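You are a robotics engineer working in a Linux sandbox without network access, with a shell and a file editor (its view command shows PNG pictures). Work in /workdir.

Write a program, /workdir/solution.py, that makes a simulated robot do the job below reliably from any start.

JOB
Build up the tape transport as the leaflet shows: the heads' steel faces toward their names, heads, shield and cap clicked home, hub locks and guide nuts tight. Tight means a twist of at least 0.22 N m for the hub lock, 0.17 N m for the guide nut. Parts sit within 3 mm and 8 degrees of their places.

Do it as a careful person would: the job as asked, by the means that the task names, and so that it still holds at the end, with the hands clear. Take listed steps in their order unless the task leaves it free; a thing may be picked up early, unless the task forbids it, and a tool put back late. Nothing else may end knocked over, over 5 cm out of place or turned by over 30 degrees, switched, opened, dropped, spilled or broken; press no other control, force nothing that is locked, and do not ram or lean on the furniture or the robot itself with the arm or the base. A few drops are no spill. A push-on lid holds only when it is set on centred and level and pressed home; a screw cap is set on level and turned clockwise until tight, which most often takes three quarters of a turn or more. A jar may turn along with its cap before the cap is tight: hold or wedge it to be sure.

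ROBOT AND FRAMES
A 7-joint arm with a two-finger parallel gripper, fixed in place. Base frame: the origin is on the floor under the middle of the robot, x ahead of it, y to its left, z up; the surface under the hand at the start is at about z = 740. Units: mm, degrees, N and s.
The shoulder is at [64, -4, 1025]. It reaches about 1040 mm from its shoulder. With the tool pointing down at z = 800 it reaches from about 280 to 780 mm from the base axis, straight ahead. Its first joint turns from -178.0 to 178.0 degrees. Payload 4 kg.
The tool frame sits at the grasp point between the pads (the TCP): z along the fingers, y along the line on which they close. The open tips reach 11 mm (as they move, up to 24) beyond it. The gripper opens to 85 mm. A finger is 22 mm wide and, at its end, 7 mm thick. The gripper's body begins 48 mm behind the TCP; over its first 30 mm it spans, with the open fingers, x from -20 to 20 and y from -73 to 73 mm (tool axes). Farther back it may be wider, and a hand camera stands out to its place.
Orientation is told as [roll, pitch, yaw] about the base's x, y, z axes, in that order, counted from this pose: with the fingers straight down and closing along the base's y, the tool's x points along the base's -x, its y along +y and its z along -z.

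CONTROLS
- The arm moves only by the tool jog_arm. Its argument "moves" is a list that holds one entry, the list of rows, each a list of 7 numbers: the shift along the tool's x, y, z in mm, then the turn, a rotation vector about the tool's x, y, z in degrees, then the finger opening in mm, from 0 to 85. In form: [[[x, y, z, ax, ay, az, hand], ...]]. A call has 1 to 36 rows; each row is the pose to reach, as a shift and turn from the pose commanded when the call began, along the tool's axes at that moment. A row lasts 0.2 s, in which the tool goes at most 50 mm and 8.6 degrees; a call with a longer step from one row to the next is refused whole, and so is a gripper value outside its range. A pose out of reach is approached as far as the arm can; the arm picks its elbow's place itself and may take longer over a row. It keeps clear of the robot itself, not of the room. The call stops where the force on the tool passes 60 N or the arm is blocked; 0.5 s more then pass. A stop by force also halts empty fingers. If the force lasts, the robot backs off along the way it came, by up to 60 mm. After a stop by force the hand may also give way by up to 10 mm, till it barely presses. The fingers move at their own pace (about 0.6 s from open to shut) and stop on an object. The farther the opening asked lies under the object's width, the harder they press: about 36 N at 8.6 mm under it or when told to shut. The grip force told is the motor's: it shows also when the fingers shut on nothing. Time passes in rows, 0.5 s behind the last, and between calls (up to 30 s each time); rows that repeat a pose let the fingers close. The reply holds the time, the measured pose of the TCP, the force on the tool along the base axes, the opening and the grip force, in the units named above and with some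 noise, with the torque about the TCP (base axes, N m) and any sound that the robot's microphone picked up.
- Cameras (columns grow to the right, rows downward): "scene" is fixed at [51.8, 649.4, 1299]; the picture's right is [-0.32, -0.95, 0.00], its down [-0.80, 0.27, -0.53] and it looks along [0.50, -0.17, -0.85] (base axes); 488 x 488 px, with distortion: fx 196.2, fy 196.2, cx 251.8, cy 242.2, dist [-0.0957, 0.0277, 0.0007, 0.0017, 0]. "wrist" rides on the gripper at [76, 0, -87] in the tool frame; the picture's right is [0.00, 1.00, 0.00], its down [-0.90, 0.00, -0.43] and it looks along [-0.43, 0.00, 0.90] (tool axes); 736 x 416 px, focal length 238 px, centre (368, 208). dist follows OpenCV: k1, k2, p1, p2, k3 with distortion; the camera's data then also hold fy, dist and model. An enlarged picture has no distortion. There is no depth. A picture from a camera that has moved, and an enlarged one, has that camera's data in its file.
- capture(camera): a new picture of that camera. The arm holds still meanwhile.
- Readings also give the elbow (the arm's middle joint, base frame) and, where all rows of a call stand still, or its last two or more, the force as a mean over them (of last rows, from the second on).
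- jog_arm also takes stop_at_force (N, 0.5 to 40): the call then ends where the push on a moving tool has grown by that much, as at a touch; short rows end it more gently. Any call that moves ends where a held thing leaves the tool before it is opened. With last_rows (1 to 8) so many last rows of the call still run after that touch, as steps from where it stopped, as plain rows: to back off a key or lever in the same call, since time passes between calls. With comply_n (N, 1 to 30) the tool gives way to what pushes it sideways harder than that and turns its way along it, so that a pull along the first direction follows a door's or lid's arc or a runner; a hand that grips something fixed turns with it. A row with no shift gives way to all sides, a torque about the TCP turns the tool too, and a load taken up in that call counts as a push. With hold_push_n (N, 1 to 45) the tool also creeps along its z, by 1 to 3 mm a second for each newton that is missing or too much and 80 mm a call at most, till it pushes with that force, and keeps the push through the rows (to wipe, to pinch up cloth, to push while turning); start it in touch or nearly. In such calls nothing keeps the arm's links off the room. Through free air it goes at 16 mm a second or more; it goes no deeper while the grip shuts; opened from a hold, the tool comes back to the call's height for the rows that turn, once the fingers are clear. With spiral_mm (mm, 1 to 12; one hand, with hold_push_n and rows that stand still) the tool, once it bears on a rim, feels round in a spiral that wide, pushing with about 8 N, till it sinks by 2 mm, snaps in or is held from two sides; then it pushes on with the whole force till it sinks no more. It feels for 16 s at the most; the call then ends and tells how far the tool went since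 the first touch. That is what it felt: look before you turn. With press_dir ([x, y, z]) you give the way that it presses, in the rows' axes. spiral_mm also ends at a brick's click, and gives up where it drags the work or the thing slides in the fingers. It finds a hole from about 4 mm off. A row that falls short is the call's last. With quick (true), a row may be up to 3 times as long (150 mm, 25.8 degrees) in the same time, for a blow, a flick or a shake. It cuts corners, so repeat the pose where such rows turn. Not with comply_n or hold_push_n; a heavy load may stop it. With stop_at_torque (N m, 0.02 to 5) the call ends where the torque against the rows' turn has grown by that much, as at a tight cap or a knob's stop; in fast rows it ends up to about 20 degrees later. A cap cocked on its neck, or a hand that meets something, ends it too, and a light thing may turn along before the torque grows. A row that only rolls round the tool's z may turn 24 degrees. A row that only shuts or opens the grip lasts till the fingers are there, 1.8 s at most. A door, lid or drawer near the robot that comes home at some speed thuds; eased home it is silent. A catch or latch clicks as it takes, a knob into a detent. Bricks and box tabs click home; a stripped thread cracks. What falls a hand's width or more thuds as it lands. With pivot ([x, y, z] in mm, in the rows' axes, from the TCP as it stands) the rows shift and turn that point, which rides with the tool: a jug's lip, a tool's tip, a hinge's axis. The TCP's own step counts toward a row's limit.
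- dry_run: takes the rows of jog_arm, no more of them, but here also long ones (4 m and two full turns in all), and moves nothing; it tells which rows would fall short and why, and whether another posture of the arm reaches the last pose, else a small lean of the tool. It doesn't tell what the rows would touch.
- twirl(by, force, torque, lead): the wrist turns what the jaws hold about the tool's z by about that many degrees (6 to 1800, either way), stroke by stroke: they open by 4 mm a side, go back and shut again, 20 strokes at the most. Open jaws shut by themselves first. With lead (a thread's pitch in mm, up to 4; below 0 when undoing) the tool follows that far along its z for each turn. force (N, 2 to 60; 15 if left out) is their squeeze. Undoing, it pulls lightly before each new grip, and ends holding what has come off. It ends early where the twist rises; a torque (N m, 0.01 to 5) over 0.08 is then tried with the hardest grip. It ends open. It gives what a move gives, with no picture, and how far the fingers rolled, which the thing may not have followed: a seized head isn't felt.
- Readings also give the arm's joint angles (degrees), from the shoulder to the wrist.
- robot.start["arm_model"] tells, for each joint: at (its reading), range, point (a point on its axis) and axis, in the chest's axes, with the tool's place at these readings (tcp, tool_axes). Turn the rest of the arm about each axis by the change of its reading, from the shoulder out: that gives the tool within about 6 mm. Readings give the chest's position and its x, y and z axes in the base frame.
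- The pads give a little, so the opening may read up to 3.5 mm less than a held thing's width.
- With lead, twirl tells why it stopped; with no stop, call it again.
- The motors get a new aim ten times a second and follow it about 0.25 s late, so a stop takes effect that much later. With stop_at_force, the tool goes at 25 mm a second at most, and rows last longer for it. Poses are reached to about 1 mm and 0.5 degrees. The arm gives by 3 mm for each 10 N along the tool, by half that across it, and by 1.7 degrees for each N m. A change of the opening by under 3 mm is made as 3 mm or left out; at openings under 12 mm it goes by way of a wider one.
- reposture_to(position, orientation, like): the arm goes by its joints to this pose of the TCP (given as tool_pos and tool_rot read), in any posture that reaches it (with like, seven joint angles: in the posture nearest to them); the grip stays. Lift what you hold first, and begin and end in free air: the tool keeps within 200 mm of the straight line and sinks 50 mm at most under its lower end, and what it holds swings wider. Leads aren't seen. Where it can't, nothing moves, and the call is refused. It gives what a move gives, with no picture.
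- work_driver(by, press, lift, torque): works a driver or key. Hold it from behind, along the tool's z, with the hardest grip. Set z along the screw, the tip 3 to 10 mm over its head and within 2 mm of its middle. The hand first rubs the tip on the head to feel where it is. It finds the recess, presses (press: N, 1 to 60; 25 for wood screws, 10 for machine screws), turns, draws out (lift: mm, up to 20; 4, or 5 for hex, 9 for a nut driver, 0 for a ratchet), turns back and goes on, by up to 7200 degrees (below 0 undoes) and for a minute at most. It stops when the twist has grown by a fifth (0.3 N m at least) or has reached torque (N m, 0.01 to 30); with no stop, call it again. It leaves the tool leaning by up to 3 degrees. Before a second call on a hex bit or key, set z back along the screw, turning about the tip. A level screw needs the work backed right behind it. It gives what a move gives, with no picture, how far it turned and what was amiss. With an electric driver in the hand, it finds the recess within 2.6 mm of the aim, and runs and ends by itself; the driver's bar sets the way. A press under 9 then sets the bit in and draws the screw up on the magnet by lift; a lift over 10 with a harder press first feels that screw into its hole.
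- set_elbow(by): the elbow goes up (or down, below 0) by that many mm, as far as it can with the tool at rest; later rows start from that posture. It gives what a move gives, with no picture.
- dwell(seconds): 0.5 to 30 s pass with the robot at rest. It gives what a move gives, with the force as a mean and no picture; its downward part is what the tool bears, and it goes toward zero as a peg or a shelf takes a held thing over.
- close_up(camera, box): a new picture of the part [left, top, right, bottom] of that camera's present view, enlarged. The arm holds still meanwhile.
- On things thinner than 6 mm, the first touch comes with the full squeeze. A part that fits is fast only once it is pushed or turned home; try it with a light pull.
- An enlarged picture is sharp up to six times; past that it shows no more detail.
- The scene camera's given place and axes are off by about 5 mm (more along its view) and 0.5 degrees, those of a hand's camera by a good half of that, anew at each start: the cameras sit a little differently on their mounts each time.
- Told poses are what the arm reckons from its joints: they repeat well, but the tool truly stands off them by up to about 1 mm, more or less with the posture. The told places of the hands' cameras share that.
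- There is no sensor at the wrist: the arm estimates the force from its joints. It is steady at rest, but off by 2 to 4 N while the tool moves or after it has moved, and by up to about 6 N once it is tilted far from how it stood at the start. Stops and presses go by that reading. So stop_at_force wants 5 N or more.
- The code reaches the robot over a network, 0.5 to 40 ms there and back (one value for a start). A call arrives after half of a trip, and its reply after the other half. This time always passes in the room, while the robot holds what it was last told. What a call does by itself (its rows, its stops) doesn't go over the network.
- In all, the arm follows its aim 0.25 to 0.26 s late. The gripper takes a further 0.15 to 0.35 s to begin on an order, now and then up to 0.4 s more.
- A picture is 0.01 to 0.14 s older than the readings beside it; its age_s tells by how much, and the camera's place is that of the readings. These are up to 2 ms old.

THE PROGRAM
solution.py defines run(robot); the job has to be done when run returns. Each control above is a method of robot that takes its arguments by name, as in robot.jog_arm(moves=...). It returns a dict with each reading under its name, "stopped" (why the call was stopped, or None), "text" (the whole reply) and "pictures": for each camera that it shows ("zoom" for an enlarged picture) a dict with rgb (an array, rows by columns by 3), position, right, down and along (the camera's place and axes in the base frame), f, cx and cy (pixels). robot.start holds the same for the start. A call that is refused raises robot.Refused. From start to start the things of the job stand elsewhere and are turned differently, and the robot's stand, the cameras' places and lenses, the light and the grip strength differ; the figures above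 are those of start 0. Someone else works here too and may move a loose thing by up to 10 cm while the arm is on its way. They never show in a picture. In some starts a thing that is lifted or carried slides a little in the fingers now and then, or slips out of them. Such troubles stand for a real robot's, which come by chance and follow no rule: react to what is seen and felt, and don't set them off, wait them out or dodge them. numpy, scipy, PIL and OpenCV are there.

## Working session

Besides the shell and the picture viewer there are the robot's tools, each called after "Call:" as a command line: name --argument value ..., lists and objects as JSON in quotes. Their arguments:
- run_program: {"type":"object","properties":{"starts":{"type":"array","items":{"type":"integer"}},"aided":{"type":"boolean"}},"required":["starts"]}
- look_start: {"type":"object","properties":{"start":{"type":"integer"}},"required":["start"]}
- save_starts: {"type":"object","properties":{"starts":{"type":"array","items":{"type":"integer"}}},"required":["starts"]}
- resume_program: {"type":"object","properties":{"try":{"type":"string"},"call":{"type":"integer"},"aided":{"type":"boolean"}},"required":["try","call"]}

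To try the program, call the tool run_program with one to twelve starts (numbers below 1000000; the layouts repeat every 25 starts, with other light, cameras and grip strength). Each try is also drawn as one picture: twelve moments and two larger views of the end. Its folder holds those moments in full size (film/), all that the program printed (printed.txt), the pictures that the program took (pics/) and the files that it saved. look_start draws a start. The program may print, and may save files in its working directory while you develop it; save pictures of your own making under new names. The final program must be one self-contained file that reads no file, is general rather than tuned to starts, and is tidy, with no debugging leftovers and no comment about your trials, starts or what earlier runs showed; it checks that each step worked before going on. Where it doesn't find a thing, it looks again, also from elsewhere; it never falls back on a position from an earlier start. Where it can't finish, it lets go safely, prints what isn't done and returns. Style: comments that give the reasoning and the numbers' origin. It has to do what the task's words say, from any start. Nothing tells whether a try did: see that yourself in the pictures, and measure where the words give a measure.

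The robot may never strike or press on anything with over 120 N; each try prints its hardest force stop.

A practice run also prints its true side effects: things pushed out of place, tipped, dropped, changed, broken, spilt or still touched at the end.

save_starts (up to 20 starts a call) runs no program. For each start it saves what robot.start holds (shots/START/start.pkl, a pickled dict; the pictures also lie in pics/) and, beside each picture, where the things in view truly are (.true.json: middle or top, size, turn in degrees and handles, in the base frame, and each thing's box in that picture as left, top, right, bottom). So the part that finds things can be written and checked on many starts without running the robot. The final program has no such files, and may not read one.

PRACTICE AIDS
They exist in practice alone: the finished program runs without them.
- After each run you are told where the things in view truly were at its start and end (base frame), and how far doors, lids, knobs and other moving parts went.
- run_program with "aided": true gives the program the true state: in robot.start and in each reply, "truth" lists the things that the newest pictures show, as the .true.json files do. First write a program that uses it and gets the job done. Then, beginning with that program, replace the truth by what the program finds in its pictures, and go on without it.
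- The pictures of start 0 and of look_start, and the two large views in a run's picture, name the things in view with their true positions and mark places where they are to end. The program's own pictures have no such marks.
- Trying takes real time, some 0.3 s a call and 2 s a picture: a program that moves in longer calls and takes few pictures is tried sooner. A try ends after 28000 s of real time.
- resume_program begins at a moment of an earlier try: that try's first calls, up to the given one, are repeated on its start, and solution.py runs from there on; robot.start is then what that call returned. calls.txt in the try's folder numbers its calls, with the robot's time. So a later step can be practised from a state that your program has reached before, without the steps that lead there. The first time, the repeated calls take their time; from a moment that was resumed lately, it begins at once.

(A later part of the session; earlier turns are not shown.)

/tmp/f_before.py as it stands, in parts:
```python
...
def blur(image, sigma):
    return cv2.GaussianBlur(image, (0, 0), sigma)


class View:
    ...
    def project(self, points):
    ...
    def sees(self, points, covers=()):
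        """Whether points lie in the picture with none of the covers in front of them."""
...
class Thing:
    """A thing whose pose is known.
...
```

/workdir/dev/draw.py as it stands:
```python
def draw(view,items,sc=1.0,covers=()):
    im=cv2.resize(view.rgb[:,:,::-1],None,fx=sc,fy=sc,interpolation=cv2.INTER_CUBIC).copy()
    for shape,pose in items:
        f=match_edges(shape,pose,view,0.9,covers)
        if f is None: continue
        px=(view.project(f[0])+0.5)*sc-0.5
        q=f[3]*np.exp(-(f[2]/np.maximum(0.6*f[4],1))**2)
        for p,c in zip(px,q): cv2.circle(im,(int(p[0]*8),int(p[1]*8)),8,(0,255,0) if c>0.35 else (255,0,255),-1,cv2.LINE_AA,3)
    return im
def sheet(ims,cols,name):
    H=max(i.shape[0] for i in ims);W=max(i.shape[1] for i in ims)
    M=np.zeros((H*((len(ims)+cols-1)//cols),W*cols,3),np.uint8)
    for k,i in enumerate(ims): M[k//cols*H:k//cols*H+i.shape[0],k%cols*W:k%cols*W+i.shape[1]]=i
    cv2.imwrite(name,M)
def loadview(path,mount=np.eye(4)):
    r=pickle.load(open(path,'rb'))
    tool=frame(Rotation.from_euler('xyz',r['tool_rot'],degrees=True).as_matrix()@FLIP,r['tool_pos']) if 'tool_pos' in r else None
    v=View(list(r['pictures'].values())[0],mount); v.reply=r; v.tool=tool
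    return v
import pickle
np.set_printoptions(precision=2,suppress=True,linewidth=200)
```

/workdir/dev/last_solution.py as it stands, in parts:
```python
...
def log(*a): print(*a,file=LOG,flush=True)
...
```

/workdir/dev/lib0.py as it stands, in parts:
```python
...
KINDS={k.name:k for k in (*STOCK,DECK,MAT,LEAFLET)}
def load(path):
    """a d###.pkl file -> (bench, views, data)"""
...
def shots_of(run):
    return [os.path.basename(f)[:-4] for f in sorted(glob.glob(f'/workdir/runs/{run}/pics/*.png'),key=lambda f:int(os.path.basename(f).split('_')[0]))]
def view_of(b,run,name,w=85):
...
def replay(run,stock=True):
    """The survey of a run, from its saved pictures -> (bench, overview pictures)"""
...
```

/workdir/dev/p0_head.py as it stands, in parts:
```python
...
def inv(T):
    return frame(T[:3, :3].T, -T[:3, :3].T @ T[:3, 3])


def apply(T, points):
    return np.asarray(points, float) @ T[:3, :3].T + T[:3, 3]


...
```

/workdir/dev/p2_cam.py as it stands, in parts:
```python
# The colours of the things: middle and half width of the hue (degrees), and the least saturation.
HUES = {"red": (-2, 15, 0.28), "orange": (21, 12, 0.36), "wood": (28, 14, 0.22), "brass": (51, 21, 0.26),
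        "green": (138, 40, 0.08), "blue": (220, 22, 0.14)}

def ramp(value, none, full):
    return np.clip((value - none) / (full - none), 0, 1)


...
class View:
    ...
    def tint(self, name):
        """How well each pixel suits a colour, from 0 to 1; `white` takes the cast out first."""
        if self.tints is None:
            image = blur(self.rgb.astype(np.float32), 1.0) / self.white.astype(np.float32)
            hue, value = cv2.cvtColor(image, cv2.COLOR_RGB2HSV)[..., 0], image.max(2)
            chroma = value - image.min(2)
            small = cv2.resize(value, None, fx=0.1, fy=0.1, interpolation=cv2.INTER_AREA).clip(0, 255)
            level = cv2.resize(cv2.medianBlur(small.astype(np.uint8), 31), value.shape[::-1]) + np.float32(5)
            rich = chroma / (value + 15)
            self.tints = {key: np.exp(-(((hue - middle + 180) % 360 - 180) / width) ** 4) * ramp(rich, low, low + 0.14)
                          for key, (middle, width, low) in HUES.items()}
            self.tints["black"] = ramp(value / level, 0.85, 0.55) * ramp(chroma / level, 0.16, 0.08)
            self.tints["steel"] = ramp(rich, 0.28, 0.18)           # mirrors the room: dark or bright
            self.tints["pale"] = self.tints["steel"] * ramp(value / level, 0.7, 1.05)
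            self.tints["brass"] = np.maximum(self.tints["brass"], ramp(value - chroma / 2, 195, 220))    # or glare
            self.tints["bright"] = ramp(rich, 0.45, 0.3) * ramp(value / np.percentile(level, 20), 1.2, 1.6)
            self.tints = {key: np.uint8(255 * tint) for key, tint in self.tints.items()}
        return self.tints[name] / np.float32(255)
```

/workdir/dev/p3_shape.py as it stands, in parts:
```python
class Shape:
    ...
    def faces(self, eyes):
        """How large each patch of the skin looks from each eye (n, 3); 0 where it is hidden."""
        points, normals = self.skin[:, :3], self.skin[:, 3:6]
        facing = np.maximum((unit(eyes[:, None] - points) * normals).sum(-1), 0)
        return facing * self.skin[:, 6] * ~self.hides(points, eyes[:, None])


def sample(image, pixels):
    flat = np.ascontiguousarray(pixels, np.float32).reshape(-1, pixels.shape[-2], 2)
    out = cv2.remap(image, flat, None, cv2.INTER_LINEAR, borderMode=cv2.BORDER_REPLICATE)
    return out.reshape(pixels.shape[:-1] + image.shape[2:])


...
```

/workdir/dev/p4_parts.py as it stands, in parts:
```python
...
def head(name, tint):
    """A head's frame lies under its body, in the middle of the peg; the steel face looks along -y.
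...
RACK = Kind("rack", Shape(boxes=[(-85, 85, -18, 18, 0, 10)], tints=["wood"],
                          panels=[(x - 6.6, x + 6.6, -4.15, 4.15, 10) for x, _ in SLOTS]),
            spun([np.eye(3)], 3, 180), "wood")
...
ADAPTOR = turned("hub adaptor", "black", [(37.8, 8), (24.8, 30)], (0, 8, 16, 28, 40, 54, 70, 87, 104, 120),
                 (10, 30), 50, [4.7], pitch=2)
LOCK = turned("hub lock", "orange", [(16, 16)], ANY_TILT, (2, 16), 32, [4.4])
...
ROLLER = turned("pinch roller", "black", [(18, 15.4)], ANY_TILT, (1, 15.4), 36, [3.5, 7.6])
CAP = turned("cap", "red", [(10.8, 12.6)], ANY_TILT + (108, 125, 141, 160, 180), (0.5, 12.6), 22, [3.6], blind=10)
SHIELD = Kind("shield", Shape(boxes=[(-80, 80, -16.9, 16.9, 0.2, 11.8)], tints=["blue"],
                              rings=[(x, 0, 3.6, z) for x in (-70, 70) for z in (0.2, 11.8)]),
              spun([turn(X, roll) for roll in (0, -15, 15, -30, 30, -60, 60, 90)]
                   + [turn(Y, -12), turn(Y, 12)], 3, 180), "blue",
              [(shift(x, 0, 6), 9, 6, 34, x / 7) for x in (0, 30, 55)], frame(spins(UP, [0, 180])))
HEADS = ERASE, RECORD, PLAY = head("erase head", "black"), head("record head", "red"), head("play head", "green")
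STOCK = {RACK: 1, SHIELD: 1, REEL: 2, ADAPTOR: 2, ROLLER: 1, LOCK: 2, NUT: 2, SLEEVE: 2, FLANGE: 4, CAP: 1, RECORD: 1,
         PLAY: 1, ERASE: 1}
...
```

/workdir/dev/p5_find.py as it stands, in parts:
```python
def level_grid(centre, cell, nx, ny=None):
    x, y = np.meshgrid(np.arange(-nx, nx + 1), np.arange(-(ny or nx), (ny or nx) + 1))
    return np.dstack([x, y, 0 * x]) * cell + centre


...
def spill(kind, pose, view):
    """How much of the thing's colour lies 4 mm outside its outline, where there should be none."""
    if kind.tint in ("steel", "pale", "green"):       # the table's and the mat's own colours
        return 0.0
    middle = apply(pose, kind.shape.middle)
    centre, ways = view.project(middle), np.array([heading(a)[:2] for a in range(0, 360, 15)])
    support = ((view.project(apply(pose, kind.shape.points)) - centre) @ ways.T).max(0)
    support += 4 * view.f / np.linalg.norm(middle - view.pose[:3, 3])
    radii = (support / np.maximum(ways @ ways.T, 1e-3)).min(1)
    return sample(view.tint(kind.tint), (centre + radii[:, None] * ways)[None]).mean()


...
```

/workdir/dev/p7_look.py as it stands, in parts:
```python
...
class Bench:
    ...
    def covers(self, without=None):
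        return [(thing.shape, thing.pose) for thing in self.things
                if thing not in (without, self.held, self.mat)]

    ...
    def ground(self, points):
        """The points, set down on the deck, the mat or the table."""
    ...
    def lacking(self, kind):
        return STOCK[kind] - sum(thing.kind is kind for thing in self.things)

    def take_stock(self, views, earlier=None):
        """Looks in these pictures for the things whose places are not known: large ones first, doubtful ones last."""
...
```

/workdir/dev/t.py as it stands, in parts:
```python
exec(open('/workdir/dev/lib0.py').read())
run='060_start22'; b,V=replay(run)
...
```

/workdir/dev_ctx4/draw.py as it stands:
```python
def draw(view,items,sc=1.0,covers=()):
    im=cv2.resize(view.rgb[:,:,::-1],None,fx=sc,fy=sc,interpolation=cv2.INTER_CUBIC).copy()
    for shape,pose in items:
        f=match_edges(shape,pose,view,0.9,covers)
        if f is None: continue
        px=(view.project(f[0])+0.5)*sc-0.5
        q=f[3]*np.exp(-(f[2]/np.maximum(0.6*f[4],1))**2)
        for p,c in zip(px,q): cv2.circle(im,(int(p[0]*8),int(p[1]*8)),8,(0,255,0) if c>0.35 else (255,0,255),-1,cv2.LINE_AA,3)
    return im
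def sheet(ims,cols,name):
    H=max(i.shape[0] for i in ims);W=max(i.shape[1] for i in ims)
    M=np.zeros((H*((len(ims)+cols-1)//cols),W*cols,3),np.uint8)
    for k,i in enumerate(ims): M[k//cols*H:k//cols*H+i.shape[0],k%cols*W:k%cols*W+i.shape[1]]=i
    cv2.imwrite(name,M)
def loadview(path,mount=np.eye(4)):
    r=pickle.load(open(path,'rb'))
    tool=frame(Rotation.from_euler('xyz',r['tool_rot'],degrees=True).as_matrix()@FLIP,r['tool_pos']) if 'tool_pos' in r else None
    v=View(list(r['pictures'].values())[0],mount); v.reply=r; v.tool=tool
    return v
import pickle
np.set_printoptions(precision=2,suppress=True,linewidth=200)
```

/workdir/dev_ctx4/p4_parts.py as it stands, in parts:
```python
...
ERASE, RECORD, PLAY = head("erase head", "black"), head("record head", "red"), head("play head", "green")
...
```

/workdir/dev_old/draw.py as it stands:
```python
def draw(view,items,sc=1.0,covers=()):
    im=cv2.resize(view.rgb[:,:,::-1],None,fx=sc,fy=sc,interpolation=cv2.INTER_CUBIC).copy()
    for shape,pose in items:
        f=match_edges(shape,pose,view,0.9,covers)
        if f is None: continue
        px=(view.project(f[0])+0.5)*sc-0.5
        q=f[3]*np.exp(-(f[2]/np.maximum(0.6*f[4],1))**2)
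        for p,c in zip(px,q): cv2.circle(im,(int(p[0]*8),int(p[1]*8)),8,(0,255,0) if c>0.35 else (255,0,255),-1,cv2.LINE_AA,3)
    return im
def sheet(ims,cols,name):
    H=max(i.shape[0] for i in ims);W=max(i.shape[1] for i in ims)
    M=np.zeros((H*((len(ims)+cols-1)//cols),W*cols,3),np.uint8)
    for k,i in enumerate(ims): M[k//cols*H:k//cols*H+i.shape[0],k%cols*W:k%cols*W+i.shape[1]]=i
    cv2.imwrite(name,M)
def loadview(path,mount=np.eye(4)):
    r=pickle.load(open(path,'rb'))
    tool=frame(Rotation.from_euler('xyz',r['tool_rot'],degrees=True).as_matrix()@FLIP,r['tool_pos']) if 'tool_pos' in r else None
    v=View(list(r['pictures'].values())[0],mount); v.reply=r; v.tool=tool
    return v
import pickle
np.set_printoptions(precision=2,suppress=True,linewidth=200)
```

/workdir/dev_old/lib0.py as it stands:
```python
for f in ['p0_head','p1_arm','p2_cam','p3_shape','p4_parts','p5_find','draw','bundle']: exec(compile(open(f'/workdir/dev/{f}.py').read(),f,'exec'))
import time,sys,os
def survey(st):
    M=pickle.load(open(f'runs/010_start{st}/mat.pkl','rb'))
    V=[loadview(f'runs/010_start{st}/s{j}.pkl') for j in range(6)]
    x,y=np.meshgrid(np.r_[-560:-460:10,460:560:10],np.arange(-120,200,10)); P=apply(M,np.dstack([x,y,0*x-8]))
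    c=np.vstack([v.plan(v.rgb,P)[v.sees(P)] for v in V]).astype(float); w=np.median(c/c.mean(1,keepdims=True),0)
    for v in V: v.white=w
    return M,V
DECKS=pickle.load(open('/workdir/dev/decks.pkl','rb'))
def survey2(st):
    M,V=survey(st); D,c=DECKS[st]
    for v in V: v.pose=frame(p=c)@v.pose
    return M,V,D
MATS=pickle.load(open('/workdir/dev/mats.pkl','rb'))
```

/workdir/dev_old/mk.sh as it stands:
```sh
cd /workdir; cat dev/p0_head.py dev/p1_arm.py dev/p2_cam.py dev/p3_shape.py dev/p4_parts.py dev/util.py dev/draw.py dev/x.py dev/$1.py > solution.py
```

View /workdir/view/a.png

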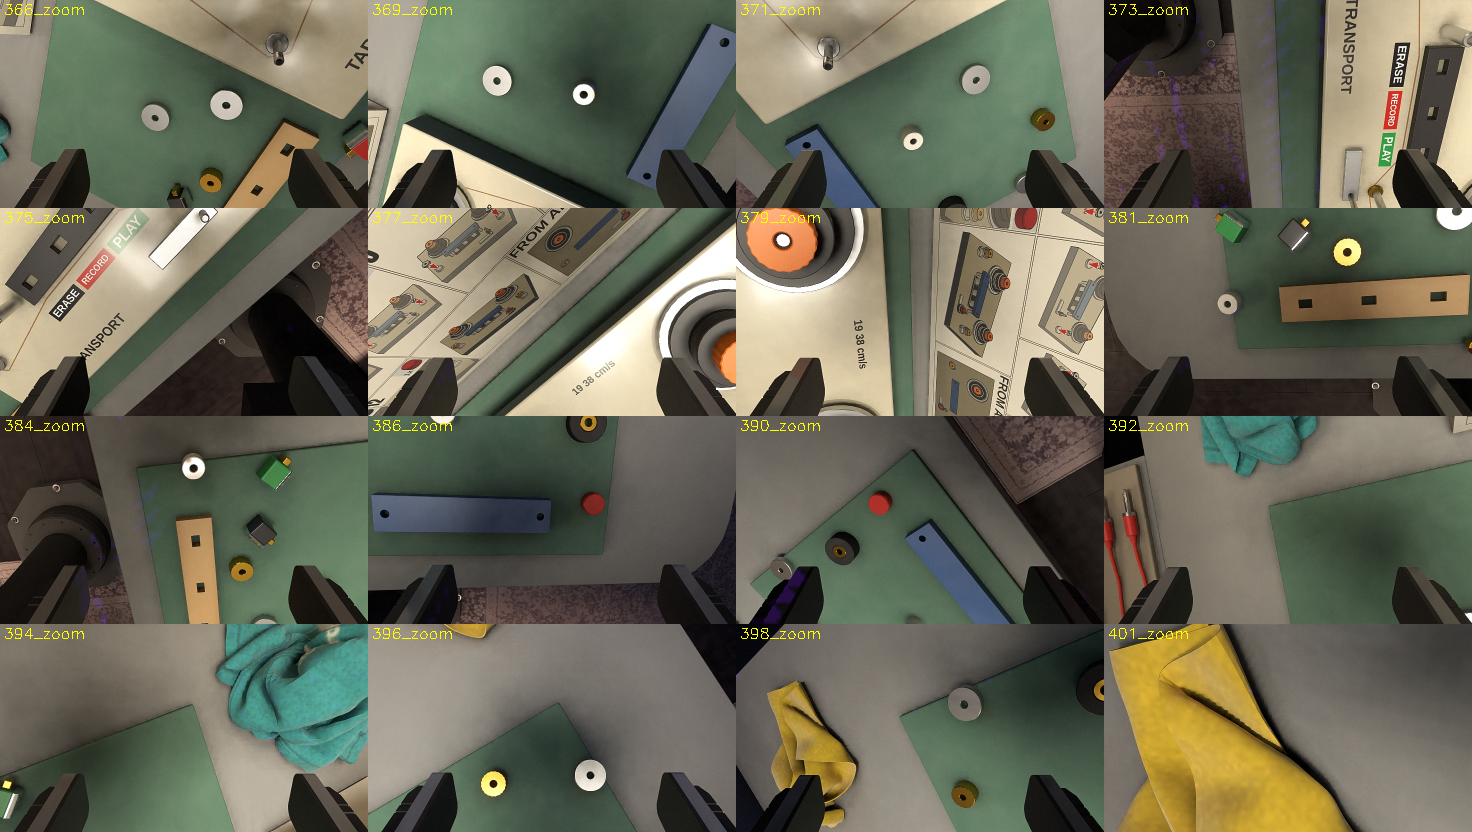

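```bash
cd /workdir; cat > dev/t4.py <<'EOF'
import os
os.environ['OMP_NUM_THREADS']=os.environ['OPENBLAS_NUM_THREADS']='1'
exec(open('/workdir/dev/lib0.py').read())
cv2.setNumThreads(1)
runs={}
for f in sorted(glob.glob('runs/0[456]*_start*')):
    r=os.path.basename(f)
    if int(r[:3])>=42 and len(glob.glob(f+'/pics/*.png'))>20 and os.path.exists(f+'/pics/001_scene.png'): runs[int(r.split('start')[1])]=r
runs=[runs[k] for k in sorted(runs)]
open('dev/surveys.txt','w').write('\n'.join(runs))
for run in runs[int(sys.argv[1])::2]:
    t0=time.time()
    try:
        b,V=replay(run)
        pickle.dump([(t.kind.name,t.pose,t.score,t.doubtful) for t in b.things[3:]],open(f'runs/{run}/stock_old.pkl','wb'))
        print(run,round(time.time()-t0),[(t.kind.name,round(float(t.score),2)) for t in b.things if t.doubtful],{k.name:b.lacking(k) for k in STOCK if b.lacking(k)},flush=True)
    except Exception as e: print(run,'ERR',repr(e),flush=True)
EOF
(python3 dev/t4.py 0 > /tmp/s0.txt 2>&1 &); (python3 dev/t4.py 1 > /tmp/s1.txt 2>&1 &); sleep 420; wc -l dev/surveys.txt; cat /tmp/s0.txt /tmp/s1.txt
```

```text
90 dev/surveys.txt
058_start0 38 [('hub lock', 0.55), ('cap', 0.4)] {}
058_start2 57 [('guide nut', 0.54), ('record head', 0.44), ('play head', 0.42), ('erase head', 0.31), ('cap', 0.36)] {}
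058_start5 61 [('record head', 0.48), ('guide nut', 0.48), ('erase head', 0.31)] {}
042_start7 ERR Setback('the pictures of the deck did not agree')
043_start9 47 [('erase head', 0.47), ('guide sleeve', 0.57), ('guide flange', 0.55), ('hub lock', 0.55), ('cap', 0.52), ('guide flange', 0.46), ('guide sleeve', 0.46)] {}
043_start11 37 [] {}
043_start13 46 [('erase head', 0.44)] {}
044_start15 47 [('guide sleeve', 0.58), ('erase head', 0.45)] {}
044_start17 43 [('guide sleeve', 0.56)] {}
058_start1 37 [('hub lock', 0.55), ('guide nut', 0.54)] {}
058_start3 56 [('guide sleeve', 0.58), ('erase head', 0.46), ('guide flange', 0.55), ('record head', 0.43), ('play head', 0.42)] {}
042_start6 53 [('record head', 0.44), ('guide flange', 0.49), ('cap', 0.45)] {}
043_start8 47 [] {'erase head': 1}
043_start10 44 [('guide sleeve', 0.55), ('guide nut', 0.54), ('record head', 0.4)] {}
043_start12 50 [('erase head', 0.48), ('record head', 0.45), ('guide flange', 0.46)] {}
045_start14 37 [] {}
044_start16 51 [('record head', 0.45), ('erase head', 0.44), ('cap', 0.53)] {}
```

```bash
cd /workdir; cat > dev/t.py <<'EOF'
exec(open('/workdir/dev/lib0.py').read())
import re,random
rows=[]
files=[]
for f in sorted(glob.glob('runs/05[2-6]*/log.txt')):
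    for l in open(f):
        m=re.match(r'(\w+) head inspect \d+ ([\d.]+) rival.* (d\d+_inspect)',l)
        if m and float(m[2])>0.45: files.append((os.path.dirname(f)+'/'+m[3]+'.pkl',m[1]))
print(len(files)); random.seed(0); random.shuffle(files)
out=[]
for f,name in files[:200]:
    b,V,D=load(f); k=KINDS[D['kind']]; pose=D['pose']; sh=k.shape
    for v in V[:2]:
        image = blur(v.rgb.astype(np.float32), 1.0) / v.white.astype(np.float32)
        hue, value = cv2.cvtColor(image, cv2.COLOR_RGB2HSV)[..., 0], image.max(2); chroma=value-image.min(2)
        small = cv2.resize(value, None, fx=0.1, fy=0.1, interpolation=cv2.INTER_AREA).clip(0, 255)
        level = cv2.resize(cv2.medianBlur(small.astype(np.uint8), 31), value.shape[::-1]) + np.float32(5)
        pts=apply(pose,sh.skin[:,:3]); seen=sh.faces(apply(inv(pose),v.pose[None,:3,3]))[0]*v.sees(pts)*(sh.skin[:,7]==0)
        top=(sh.skin[:,3:6]@pose[2,:3])>0.7
        px=v.project(pts)[None]; S=lambda im:sample(im,px)[0]
        for tag,m in (('top',top),('side',~top)):
            m=m&(seen>0.2*seen.max())
            if m.sum()>3: out.append((name,tag,*[np.median(S(a)[m]) for a in (hue,chroma/(value+15),value/level,chroma/level)]))
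        g=b.ground(level_grid(pose[:3,3],8,6)); m=v.sees(g,b.covers())&(np.abs(g[...,2]-748)<1)
        if m.sum()>30:
            px=v.project(g[m])[None]; out.append(('mat','',*[np.median(S(a)) for a in (hue,chroma/(value+15),value/level,chroma/level)]))
for key in sorted({o[:2] for o in out}):
    A=np.array([o[2:] for o in out if o[:2]==key]); print(key,len(A))
    for n,c in zip(('hue','rich','v/l','c/l'),A.T): print('   ',n,np.percentile(c,[0,2,10,50,90,98,100]))
EOF
python3 dev/t.py; sed -n '/def patches/,/def distance/p;/def faces/,/^def sample/p' dev/p3_shape.py
```

```text
349
('erase', 'side') 133
    hue [ 20.09  31.57  39.22 109.   141.34 151.24 154.89]
    rich [0.05 0.07 0.08 0.12 0.17 0.19 0.27]
    v/l [0.1  0.1  0.14 0.24 0.37 0.41 0.48]
    c/l [0.02 0.03 0.04 0.06 0.08 0.11 0.14]
('erase', 'top') 154
    hue [ 18.34  20.91  48.54 247.34 294.48 328.05 335.85]
    rich [0.01 0.01 0.01 0.02 0.04 0.06 0.13]
    v/l [0.17 0.19 0.27 0.42 0.7  0.94 1.2 ]
    c/l [0.   0.01 0.01 0.01 0.02 0.04 0.11]
('mat', '') 355
    hue [127.   128.95 137.21 142.23 152.39 156.58 159.49]
    rich [0.17 0.17 0.18 0.19 0.21 0.22 0.22]
    v/l [0.7  0.73 0.84 0.89 0.93 0.95 0.98]
    c/l [0.16 0.18 0.2  0.21 0.23 0.24 0.25]
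('play', 'side') 114
    hue [ 96.34 102.31 118.71 127.37 133.58 139.45 141.53]
    rich [0.25 0.28 0.34 0.44 0.5  0.53 0.53]
    v/l [0.29 0.37 0.43 0.57 0.71 0.8  0.87]
    c/l [0.12 0.15 0.22 0.35 0.45 0.54 0.57]
('play', 'top') 134
    hue [117.14 124.39 128.25 130.46 132.84 135.93 136.38]
    rich [0.28 0.29 0.32 0.45 0.52 0.55 0.57]
    v/l [0.63 0.69 0.83 1.06 1.23 1.37 1.54]
    c/l [0.26 0.34 0.41 0.56 0.7  0.78 0.88]
('record', 'side') 73
    hue [  2.09   2.12   3.44   6.84  11.78 112.15 356.3 ]
    rich [0.25 0.35 0.43 0.53 0.64 0.69 0.7 ]
    v/l [0.15 0.3  0.48 0.66 0.92 1.28 1.31]
    c/l [0.1  0.23 0.29 0.47 0.74 0.99 1.08]
('record', 'top') 96
    hue [  0.49   0.68   1.09   1.67   2.78 220.01 358.44]
    rich [0.35 0.37 0.47 0.59 0.69 0.72 0.74]
    v/l [0.69 0.84 1.05 1.46 1.74 1.84 2.1 ]
    c/l [0.27 0.48 0.75 0.97 1.21 1.4  1.45]
    def patches(self):
        """Small patches of the surface, as rows of place, normal, area and the solid's number."""
        def cells(low, high):
            n = int(np.clip((high - low) / (2.5 * self.pitch), 2, 16))
            return low + (np.arange(n) + 0.5) * (high - low) / n

        rows = []
        for number, (x, y, r, z0, z1) in enumerate(self.rounds):
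            around, heights, radii = cells(0, 2 * np.pi * r) / r, cells(z0, z1), cells(0.35 * r, r)
            arc = 2 * np.pi / len(around)
            for c, s in zip(np.cos(around), np.sin(around)):
                rows += [(x + r * c, y + r * s, z, c, s, 0, arc * r * (z1 - z0) / len(heights), number)
                         for z in heights]
                rows += [(x + d * c, y + d * s, z, 0, 0, up, arc * d * 0.65 * r / len(radii), number)
                         for d in radii for z, up in ((z0, -1), (z1, 1))]
        for number, box in enumerate(self.boxes, len(self.rounds)):
            spans = box.reshape(3, 2)
            for axis, side in itertools.product(range(3), (0, 1)):
                places = list(itertools.product(*(spans[i, side:side + 1] if i == axis else cells(*spans[i])
                                                  for i in range(3))))
                area = np.prod(np.delete(np.diff(spans), axis)) / len(places)
                rows += [(*p, *np.eye(3)[axis] * (2 * side - 1), area, number) for p in places]
        rows = np.array(rows)
        return rows[self.distance(rows[:, :3] + 0.2 * rows[:, 3:6]) > 0]

    def distance(self, points):
    def faces(self, eyes):
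        """How large each patch of the skin looks from each eye (n, 3); 0 where it is hidden."""
        points, normals = self.skin[:, :3], self.skin[:, 3:6]
        facing = np.maximum((unit(eyes[:, None] - points) * normals).sum(-1), 0)
        return facing * self.skin[:, 6] * ~self.hides(points, eyes[:, None])


def sample(image, pixels):
```

```bash
sleep 575; cat /tmp/s0.txt /tmp/s1.txt | wc -l
```

```text
56
```

```bash
sleep 575; cat /tmp/s0.txt /tmp/s1.txt | wc -l
```

```text
67
```

```bash
cd /workdir; cat /tmp/s0.txt /tmp/s1.txt | grep -v '{}$'; cat dev/p1_arm.py | sed -n '/^class Arm/,$p'; cat dev/e9.py dev/e10.py; ls -t dev/e*.py | head -3; cat dev/e14.py | head -70
```

```text
042_start7 ERR Setback('the pictures of the deck did not agree')
060_start22 19 [] {'erase head': 1}
060_start24 28 [('guide flange', 0.57), ('guide flange', 0.53), ('cap', 0.49), ('erase head', 0.34)] {'play head': 1}
053_start56 ERR Setback('the pictures of the deck did not agree')
043_start8 47 [] {'erase head': 1}
059_start104 ERR Setback('the pictures of the deck did not agree')
class Arm:
    """Sends the tool through poses, which are 4 x 4 frames in the base frame.

    Rows count from the pose last commanded (`aim`), which friction in the joints leaves some
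    tenths of a millimetre from the measured one (`pose`).
    """

    def __init__(self, robot):
        self.robot = robot
        self.kin = Kinematics(robot.start)
        self.opening, self.clicked = 85.0, False
        self.note(robot.start)

    def note(self, reply, aim=None):
        self.reply, self.width = reply, reply["grip_width"]
        R = Rotation.from_euler("xyz", reply["tool_rot"], degrees=True).as_matrix() @ FLIP
        self.pose = frame(R, reply["tool_pos"])
        self.clicked |= bool(re.search("heard.*snap", reply["text"]))
        self.aim = self.pose if aim is None or reply["stopped"] or "out of reach" in reply["text"] else aim
        return reply

    def follow(self, path, opening=None, **options):
        """Runs the rows; tells whether all of them ran."""
        self.opening = self.opening if opening is None else min(opening, 85.0)
        for poses in np.split(np.array(path), range(36, len(path), 36)):
            steps = inv(self.aim) @ poses
            rows = np.c_[steps[:, :3, 3], Rotation.from_matrix(steps[:, :3, :3]).as_rotvec(degrees=True),
                         np.full(len(steps), self.opening)]
            self.note(self.robot.jog_arm(moves=[rows.tolist()], **options), poses[-1])
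            if self.aim is self.pose:
                return False
        return True

    def move(self, T, step=40.0, opening=None, **options):
        return self.follow(line(self.aim, T, step), opening, **options)

    def grip(self, opening):
        self.follow([self.aim], opening)

    def push(self, way, force):
        """Pushes on until something clicks, or with that force; then takes the load off again."""
        for _ in range(6):
            more = force + way @ self.reply["force"]
            limit = min(max(more, 7), 40)        # over the reading's own drift, and the most that a call takes
            if self.clicked or more < 3 or not self.move(along(way, 7, self.aim), 0.8, stop_at_force=limit):
                break
            DEBUG('push', self)
        self.move(self.pose)

    def feel(self, way, force):
        """Feels round for the hole, which a spiral finds from 4 mm off, and pushes into it."""
        self.note(self.robot.jog_arm(moves=[[[0, 0, 0, 0, 0, 0, self.opening]] * 4], hold_push_n=force, spiral_mm=4,
                                     press_dir=(way @ self.aim[:3, :3]).tolist()))

    def raised(self, T, rise):
        """A pose lifted, and drawn in where that would take it out of reach."""
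        T = shift(z=rise) @ T
        return frame(p=-unit(self.kin.wrist(T) * (1, 1, 0)) * max(0, 15 - self.kin.spare(T))) @ T if rise else T

    def route(self, T, rise, drop):
        """Up, over by the joints' shortest way, which rolls the wrist the right way round, and down."""
        A, B = self.raised(self.aim, rise), self.raised(T, drop)
        qa, qb = self.kin.joints(np.array([A, B]))
        over = self.kin.poses(np.linspace(qa, qb, math.ceil(np.abs(qb - qa).sum() * 3) + 2))
        return [self.aim, *line(self.aim, A, 2)], np.array([A, *over[1:-1], B]), line(B, T, 2)

    def lift_elbow(self):
        """Rolling the tool swings the elbow aside bit by bit; this brings it back to the top."""
        if abs(self.reply["joint angles"][2]) > 32:
            aim = self.aim
            self.note(self.robot.set_elbow(by=300))
            self.move(aim)

    def tangled(self):
        """Whether the shoulder or the wrist has flipped over, which leaves less room than `Kinematics` reckons."""
        q = self.reply["joint angles"]
        return abs(q[2]) > 110 or q[5] < 0

    def untangle(self):
        """Goes to a plain posture by short stages: first the wrist up high, then its own joints."""
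        DEBUG('untangle', self.reply["joint angles"], self.kin.joints(self.pose[None])[0])
        self.move(self.raised(self.aim, max(900 - self.aim[2, 3], 1)))
        now = np.r_[self.kin.joints(self.pose[None])[0, :4], self.reply["joint angles"][4:]]
        usual = np.r_[np.clip(now[0], -80, 80), 24, 0, 79, 0, 77, 0]
        high = np.r_[usual[:4], now[4:]]
        stages = np.vstack([np.linspace(now, high, 3)[1:], np.linspace(high, usual, 5)[1:]])
        for q, T in zip(stages, self.kin.poses(stages)):
            rpy = Rotation.from_matrix(T[:3, :3] @ FLIP).as_euler("xyz", degrees=True)
            with contextlib.suppress(self.robot.Refused):        # a later stage may still have a way
                self.note(self.robot.reposture_to(position=T[:3, 3].tolist(), orientation=rpy.tolist(),
                                                  like=q.tolist()))
            DEBUG('stage', q, self.reply["joint angles"], self.pose[:3, 3])


real_run=run
def run(robot):
    pickle.dump(robot.start,open('start.pkl','wb')); real_run(Counted(robot))
real_run=run; real_fit=Fitter.fit
def quick_fit(self,seat):
    if not seat.torque: return real_fit(self,seat)
    thing=next((t for t in self.things if t.seat is seat),None) or self.bring(seat); self.height_on(thing,seat)
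Fitter.fit=quick_fit
def run(robot):
    pickle.dump(robot.start,open('start.pkl','wb')); real_run(Counted(robot))
dev/e16.py
dev/e15.py
dev/e14.py
real_run=run; real_fit=Fitter.fit
def quick_fit(self,seat):
    if not seat.torque: return real_fit(self,seat)
    thing=next((t for t in self.things if t.seat is seat),None) or self.bring(seat); self.height_on(thing,seat)
Fitter.fit=quick_fit
RNG=[None]; real_pick=Fitter.pick; real_follow=Arm.follow; ARMED=[None]
def pick(self,*a):
    real_pick(self,*a); ARMED[0]=self if RNG[0].random()<0.6 else None
def follow(self,path,opening=None,**o):
    b=ARMED[0]
    if b is None or not b.held or len(path)<8 or o: return real_follow(self,path,opening,**o)
    ARMED[0]=None; n=min(len(path),36); k=int(RNG[0].integers(1,n-3)); P=np.array(path[:min(n,k+4)]); steps=inv(self.aim)@P
    rows=np.c_[steps[:,:3,3],Rotation.from_matrix(steps[:,:3,:3]).as_rotvec(degrees=True),np.where(np.arange(len(P))<k,self.opening,b.thickness+8)]
    self.note(self.robot.jog_arm(moves=[rows.tolist()]),P[-1]); heard=extra(self.reply); real_follow(self,[self.aim]); log('  TESTDROP',b.held.kind.name,k,n,P[min(k+2,len(P)-1),:3,3],heard)
    self.reply['stopped']='the held thing left the tool'; return False
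Fitter.pick=pick; Arm.follow=follow
def run(robot):
    RNG[0]=np.random.default_rng(int(abs(robot.start['pictures']['wrist']['rgb'].astype(int).sum())))
    pickle.dump(robot.start,open('start.pkl','wb')); real_run(Counted(robot))
del STEPS[2:]
```

```bash
cd /workdir; wc -l /tmp/s0.txt /tmp/s1.txt; tail -2 /tmp/s0.txt /tmp/s1.txt; ps aux | grep t4.py | head; free -m
```

```text
  27 /tmp/s0.txt
  40 /tmp/s1.txt
  67 total
agent    11314  0.0  0.0   4320  2672 ?        S    21:47   0:00 grep t4.py
               total        used        free      shared  buff/cache   available
Mem:            3984        2836        1052          13         365        1147
Swap:              0           0           0tail: option used in invalid context -- 2
```

```bash
cd /workdir; pkill -f t4.py; python3 - <<'EOF'
s=open('dev/t4.py').read()
s=s.replace("    t0=time.time()\n","    t0=time.time(); b=V=None; __import__('gc').collect()\n    if os.path.exists(f'runs/{run}/stock_old.pkl') or run in ('042_start7','053_start56','059_start104'): continue\n")
s=s.replace("for run in runs[int(sys.argv[1])::2]:","for run in [r for r in runs if not os.path.exists(f'runs/{r}/stock_old.pkl')][int(sys.argv[1])::2]:")
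open('dev/t4.py','w').write(s)
EOF
mkdir -p dev/bak11; cp dev/p[0-9]_*.py dev/bak11/; python3 dev/t4.py 0 > /tmp/s2.txt 2>&1 & cd /workdir; python3 dev/t4.py 1 > /tmp/s3.txt 2>&1 & wait; cat /tmp/s2.txt /tmp/s3.txt | cut -c1-200 | grep -v '{}$'; ls runs/*/stock_old.pkl | wc -l
```

```text
Still running in the background as job /tmp/bash_jobs.1000/82f8959ff96f (pid 11329).
```

```bash
cd /workdir; cat /tmp/bash_jobs.1000/82f8959ff96f/stdout; cat > dev/t.py <<'EOF'
exec(open('/workdir/dev/lib0.py').read())
# consensus places per layout
L={}
for run in open('dev/surveys.txt').read().split():
    f=f'runs/{run}/stock_old.pkl'
    if os.path.exists(f): L.setdefault(int(run.split('start')[1])%25,[]).append((run,pickle.load(open(f,'rb'))))
out={}
for lay in sorted(L):
    row=[]
    for k in (*HEADS,CAP,SHIELD,RACK):
        c=[(s,apply(T,k.shape.middle),T) for run,S in L[lay] for n,T,s,d in S if n==k.name]
        if not c: row.append('-'); continue
        s,p,T=max(c,key=lambda a:a[0]); out[lay,k.name]=T
        row.append(k.name[:4]+':'+','.join(f'{a[0]*100:.0f}'+('!' if np.linalg.norm(a[1]-p)>10 else '') for a in c))
    print(lay,len(L[lay]),' '.join(row))
pickle.dump(out,open('dev/consensus.pkl','wb'))
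EOF
python3 dev/t.py
```

```text
053_start62 46 [('cap', 0.56), ('guide sleeve', 0.55)] {'hub lock': 1}
88
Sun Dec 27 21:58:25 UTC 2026
0 5 eras:61,63,57,59,53 reco:51,51,52,47,51 play:51,62,55,50,60 cap:40,57,51,42,57 shie:80,69,62,64,65 rack:85,87,88,81,87
1 5 eras:59,38,42,40,40 reco:52,49,43,45,46 play:71,64,63,69,56 cap:58,48,44,56,48 shie:74,77,78,77,76 rack:88,86,85,79,81
2 5 eras:31,43,40,37,39 reco:44,38,56,50,52 play:42,48,48,46,45 cap:36,45,52,38,50 shie:68,83,84,78,75 rack:82,82,82,75,81
3 5 eras:46,42,50,53,48 reco:43,45,45,47,43 play:42,52,44,52,45 cap:59,56,61,56,57 shie:58,64,64!,78,74 rack:81,77,89,84,79
4 3 eras:46,49,52 reco:48,64,53 play:53,55,62 cap:72,73,82 shie:79,81,83 rack:76,82,81
5 5 eras:31,36,34,35,35 reco:48,50,50,50,45 play:50,53,47,48,55 cap:62,55,61,67,55 shie:71,67,61,62,73 rack:83,66,83,83,72
6 4 eras:52,60,60,55 reco:44,50,43,34 play:70,72,67,64 cap:45,44,46,44 shie:78,77,76,70 rack:73,71,83,84
7 4 eras:34,36,36,45 reco:50!,55,55,53 play:49,62,47,48 cap:63,60,66,62 shie:63,62,65,73 rack:84,77,78,83
8 5 eras:66,62,64,69 reco:49,50,50,49,52 play:51!,58,51,52,57 cap:65,49,62,59,61 shie:75,73,81,79,77 rack:83,64,74,84,86
9 4 eras:47,50,66,66 reco:55,52,58,54 play:68,62,66,71 cap:52,59,65,52 shie:72,71,79,72 rack:75,81,87,82
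10 4 eras:53,56,59,47 reco:40,53,50,48 play:58,60,61,53 cap:60,53,59,59 shie:78,79,81,76 rack:85,83,91,85
11 4 eras:50,48,42,50 reco:50,53,45!,52 play:56,49,50,42 cap:61,63,61,58 shie:79,70,62,66 rack:81,82,85,90
12 5 eras:48,50,49,44,49 reco:45,52,51,52,50 play:56,61,71,57,60 cap:64,61,56,67,62 shie:71,53,78,55,61 rack:82,83,72,82,73
13 4 eras:44,37!,34!,34! reco:61,63,61,61 play:60,57,69,61 cap:67,64,60,64 shie:81,85,72,77 rack:78,81,73,75
14 4 eras:50,48,59,53 reco:52,40,48,52 play:59,51,61,57 cap:60,51,54,56 shie:78,79,75,78 rack:86,70,74,85
15 3 eras:45,37,39 reco:60,54,58 play:56,56,49 cap:58,62,56 shie:75,67,77 rack:81,89,87
16 3 eras:44,39,48 reco:45,42,48 play:55,57,54 cap:53,52,54 shie:77,75,72 rack:69,76,86
17 3 eras:66,57,63 reco:50,47,50 play:51,53,54 cap:61,48,62 shie:79,73,80 rack:83,81,86
18 3 eras:35!,40,30! reco:47,46,46 play:52,51,53 cap:63,62,57 shie:77,60,64 rack:83,84,86
19 3 eras:48,41,40 reco:55,58,47 play:58,55,48 cap:56,54,49 shie:80,80,76 rack:88,90,80
20 3 eras:43,33,37 reco:53,54,60 play:57,51,57 cap:60,54,54 shie:76,75,82 rack:86,87,89
21 1 eras:56 reco:61 play:59 cap:54 shie:74 rack:92
22 1 - reco:59 play:51 cap:69 shie:77 rack:79
23 1 eras:27 reco:41 play:32 cap:62 shie:73 rack:69
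24 1 eras:34 reco:56 - cap:49 shie:62 rack:74
```

```bash
cd /workdir; cat > dev/t.py <<'EOF'
exec(open('/workdir/dev/lib0.py').read())
import gc
out=[]
for run in open('dev/surveys.txt').read().split():
    if not os.path.exists(f'runs/{run}/stock_old.pkl'): continue
    b,V=replay(run,False); S=pickle.load(open(f'runs/{run}/stock_old.pkl','rb'))
    b.things+= [Thing(KINDS[n],T,s) for n,T,s,d in S]
    for v in V[:4]:
        image = blur(v.rgb.astype(np.float32), 1.0) / v.white.astype(np.float32)
        hue, value = cv2.cvtColor(image, cv2.COLOR_RGB2HSV)[..., 0], image.max(2); chroma=value-image.min(2)
        small = cv2.resize(value, None, fx=0.1, fy=0.1, interpolation=cv2.INTER_AREA).clip(0, 255)
        level = cv2.resize(cv2.medianBlur(small.astype(np.uint8), 31), value.shape[::-1]) + np.float32(5)
        maps=(hue,chroma/(value+15),value/level,chroma/level)
        for t in b.things:
            if t.kind in (*HEADS,ROLLER,ADAPTOR) and t.score>0.33:
                sh,pose=t.shape,t.pose
                pts=apply(pose,sh.skin[:,:3]); seen=sh.faces(apply(inv(pose),v.pose[None,:3,3]))[0]*v.sees(pts)*(sh.skin[:,7]==0)
                m=((sh.skin[:,3:6]@pose[2,:3])>0.7)&(seen>0.2*seen.max())
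                if m.sum()>3: px=v.project(pts[m])[None]; out.append((t.kind.name,*[np.median(sample(a,px)) for a in maps]))
        g=b.ground(apply(b.mat.pose,level_grid(0,12,36,13))); m=v.sees(g,b.covers())&(np.abs(g[...,2]-748)<1)
        if m.sum()>30:
            px=v.project(g[m])[None]
            for q in (10,50,90): out.append((f'mat{q}',*[np.percentile(sample(a,px),q) for a in maps]))
    b=V=None; gc.collect()
for key in sorted({o[0] for o in out}):
    A=np.array([o[1:] for o in out if o[0]==key]); print(key,len(A))
    for n,c in zip(('hue','rich','v/l','c/l'),A.T): print('   ',n,np.percentile(c,[0,2,10,50,90,98,100]))
EOF
time python3 dev/t.py
```

```text
erase head 129
    hue [ 26.46  73.35 191.08 233.35 271.74 295.   314.55]
    rich [0.01 0.01 0.01 0.02 0.03 0.04 0.05]
    v/l [0.27 0.31 0.42 0.6  1.07 1.22 1.43]
    c/l [0.   0.01 0.01 0.02 0.03 0.03 0.06]
hub adaptor 101
    hue [ 32.92  44.83 177.45 235.04 269.95 285.61 298.96]
    rich [0.01 0.01 0.01 0.01 0.03 0.03 0.03]
    v/l [0.28 0.3  0.4  0.54 0.6  0.64 0.64]
    c/l [0.   0.01 0.01 0.01 0.02 0.02 0.02]
mat10 352
    hue [132.47 136.51 139.68 143.7  146.38 147.81 149.53]
    rich [0.15 0.17 0.17 0.18 0.2  0.2  0.21]
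    v/l [0.6  0.64 0.66 0.72 0.78 0.81 0.83]
    c/l [0.12 0.13 0.14 0.16 0.17 0.19 0.19]
mat50 352
    hue [139.85 141.86 144.33 147.02 149.41 150.57 152.41]
    rich [0.19 0.19 0.2  0.21 0.22 0.22 0.22]
    v/l [0.74 0.81 0.83 0.88 0.93 0.95 0.97]
    c/l [0.18 0.18 0.19 0.21 0.22 0.23 0.24]
mat90 352
    hue [143.25 145.2  147.08 149.65 152.31 153.56 154.93]
    rich [0.2  0.21 0.21 0.22 0.23 0.23 0.24]
    v/l [0.93 0.94 0.95 0.97 1.   1.03 1.14]
    c/l [0.21 0.22 0.23 0.24 0.25 0.25 0.27]
pinch roller 23
    hue [ 74.67 105.87 155.96 218.05 259.98 276.29 287.19]
    rich [0.02 0.02 0.02 0.03 0.04 0.04 0.04]
    v/l [0.42 0.44 0.47 0.5  0.5  0.52 0.52]
    c/l [0.01 0.01 0.01 0.02 0.02 0.03 0.03]
play head 124
    hue [128.49 129.4  130.94 132.49 133.77 134.55 134.9 ]
    rich [0.21 0.23 0.27 0.39 0.5  0.54 0.56]
    v/l [1.09 1.12 1.15 1.28 1.49 1.68 1.78]
    c/l [0.35 0.38 0.45 0.54 0.7  0.78 0.81]
record head 157
    hue [  0.29   0.56   0.92   1.68   2.94  11.84 358.88]
    rich [0.36 0.4  0.44 0.59 0.71 0.73 0.75]
    v/l [1.19 1.34 1.42 1.68 1.9  2.01 2.08]
    c/l [0.61 0.74 0.85 1.04 1.25 1.33 1.41]
real	0m23.280s
user	0m23.063s
sys	0m0.511s
```

```bash
cd /workdir; cat dev/ed.py; python3 - <<'EOF'
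def sub(f,a,b):
    s=open('dev/'+f).read(); assert s.count(a)==1,(f,a,s.count(a)); open('dev/'+f,'w').write(s.replace(a,b))
sub('p2_cam.py','''# The colours of the things: middle and half width of the hue (degrees), and the least saturation.
''','''# The colours of the things: middle and half width of the hue (degrees), and the least saturation.
# The mat is green too, but its saturation stays under 0.24.
''')
sub('p2_cam.py','"green": (138, 40, 0.08)','"green": (130, 28, 0.22)')
sub('p2_cam.py','''            self.tints = {key: np.exp(-(((hue - middle + 180) % 360 - 180) / width) ** 4) * ramp(rich, low, low + 0.14)
                          for key, (middle, width, low) in HUES.items()}
            self.tints["black"] = ramp(value / level, 0.85, 0.55) * ramp(chroma / level, 0.16, 0.08)
''','''            # The heads are glossy. A mirrored lamp adds white: that leaves a green one's chroma as it is,
            # and turns a black one grey, up to one and a half times as bright as its surroundings.
            vivid = np.maximum(rich, 0.9 * chroma / level)
            self.tints = {key: np.exp(-(((hue - middle + 180) % 360 - 180) / width) ** 4)
                          * ramp(vivid if key == "green" else rich, low, low + 0.14)
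                          for key, (middle, width, low) in HUES.items()}
            self.tints["black"] = ramp(value / level, 0.85, 0.55) * ramp(chroma / level, 0.16, 0.08)
            self.tints["glossy"] = np.maximum(self.tints["black"], ramp(rich, 0.13, 0.07) * ramp(value / level, 2, 1.5))
''')
sub('p4_parts.py','head("erase head", "black")','head("erase head", "glossy")')
sub('p5_find.py','''    if kind.tint in ("steel", "pale", "green"):       # the table's and the mat's own colours
''','''    if kind.tint in ("steel", "pale"):       # the table's own colour
''')
sub('p5_find.py','''    return sample(view.tint(kind.tint), (centre + radii[:, None] * ways)[None]).mean()''',
'''    return sample(view.tint("black" if kind is ERASE else kind.tint), (centre + radii[:, None] * ways)[None]).mean()''')
EOF
cat > dev/t5.py <<'EOF'
import os
os.environ['OMP_NUM_THREADS']=os.environ['OPENBLAS_NUM_THREADS']='1'
exec(open('/workdir/dev/lib0.py').read())
import gc
cv2.setNumThreads(1)
runs=[r for r in open('dev/surveys.txt').read().split() if os.path.exists(f'runs/{r}/stock_old.pkl')]
if len(sys.argv)>2: runs=[r for r in runs if int(r.split('start')[1])%25 in map(int,sys.argv[2:])]
for run in runs[int(sys.argv[1])::2]:
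    b,V=replay(run,False); S=pickle.load(open(f'runs/{run}/stock_old.pkl','rb'))
    b.things+=[Thing(KINDS[n],T,s) for n,T,s,d in S if KINDS[n] not in HEADS]
    for k in STOCK:
        if k not in HEADS and b.lacking(k): STOCK[k]-=b.lacking(k); print('  (lacks',k.name,')')
    b.take_stock(V); old={n:(s,apply(T,KINDS[n].shape.middle)) for n,T,s,d in S}
    row=[]
    for k in HEADS:
        t=next((t for t in b.things if t.kind is k),None); o=old.get(k.name)
        row.append(f"{k.name[:4]} {o[0] if o else 0:.2f}>{t.score if t else 0:.2f}"+(f' MOVED{np.round(t.middle)}' if t and (not o or np.linalg.norm(o[1]-t.middle)>10) else ''))
    print(int(run.split('start')[1])%25,run,*row,flush=True)
    pickle.dump([(t.kind.name,t.pose,t.score,t.doubtful) for t in b.things[3:]],open(f'runs/{run}/stock_new.pkl','wb'))
    STOCK[LOCK]=2; b=V=None; gc.collect()
EOF
python3 dev/t5.py 0 2 5 8 13 18 22 23 24 > /tmp/s0.txt 2>&1 & python3 dev/t5.py 1 2 5 8 13 18 22 23 24 > /tmp/s1.txt 2>&1; wait; sort -n /tmp/s0.txt /tmp/s1.txt
```

```text
def sub(f,a,b):
    import glob
    f=glob.glob(f'/workdir/dev/{f}_*.py')[0] if len(f)==2 else f
    s=open(f).read(); assert s.count(a)==1,(f,s.count(a),a); open(f,'w').write(s.replace(a,b))
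2 051_start27 eras 0.43>0.55 reco 0.38>0.41 play 0.48>0.46
2 055_start52 eras 0.40>0.53 reco 0.56>0.56 play 0.48>0.50
2 056_start77 eras 0.37>0.52 reco 0.50>0.50 play 0.46>0.44
2 058_start2 eras 0.31>0.46 reco 0.44>0.44 play 0.42>0.39
2 060_start102 eras 0.39>0.52 reco 0.52>0.52 play 0.45>0.45
5 051_start30 eras 0.36>0.53 reco 0.50>0.50 play 0.53>0.53
5 055_start55 eras 0.34>0.61 reco 0.50>0.50 play 0.47>0.52
5 056_start80 eras 0.35>0.65 reco 0.50>0.50 play 0.48>0.49
5 058_start5 eras 0.31>0.53 reco 0.48>0.48 play 0.50>0.49
5 060_start105 eras 0.35>0.62 reco 0.45>0.45 play 0.55>0.50
8 043_start8 eras 0.00>0.56 MOVED[ 91. 492. 763.] reco 0.49>0.49 play 0.51>0.46 MOVED[171. 538. 762.]
8 051_start33 eras 0.66>0.66 reco 0.50>0.50 play 0.58>0.58
8 055_start58 eras 0.62>0.62 reco 0.50>0.50 play 0.51>0.49
8 056_start83 eras 0.64>0.64 reco 0.49>0.49 play 0.52>0.51
8 060_start108 eras 0.69>0.59 reco 0.52>0.52 play 0.57>0.58
13 043_start13 eras 0.44>0.57 MOVED[258. 518. 762.] reco 0.61>0.61 play 0.60>0.53
13 045_start38 eras 0.37>0.57 reco 0.63>0.63 play 0.57>0.58
13 053_start63 eras 0.34>0.48 reco 0.61>0.61 play 0.69>0.56
13 059_start113 eras 0.34>0.56 reco 0.61>0.61 play 0.61>0.57
18 045_start18 eras 0.35>0.51 reco 0.47>0.47 play 0.52>0.53
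18 051_start43 eras 0.40>0.41 MOVED[183. 612. 762.] reco 0.46>0.46 play 0.51>0.62
18 053_start68 eras 0.30>0.57 reco 0.46>0.46 play 0.53>0.52
22 060_start22 eras 0.00>0.59 MOVED[134. 631. 758.] reco 0.59>0.59 play 0.51>0.51
23 060_start23 eras 0.27>0.61 reco 0.41>0.41 play 0.32>0.00
24 060_start24 eras 0.34>0.45 reco 0.56>0.56 play 0.00>0.00
```

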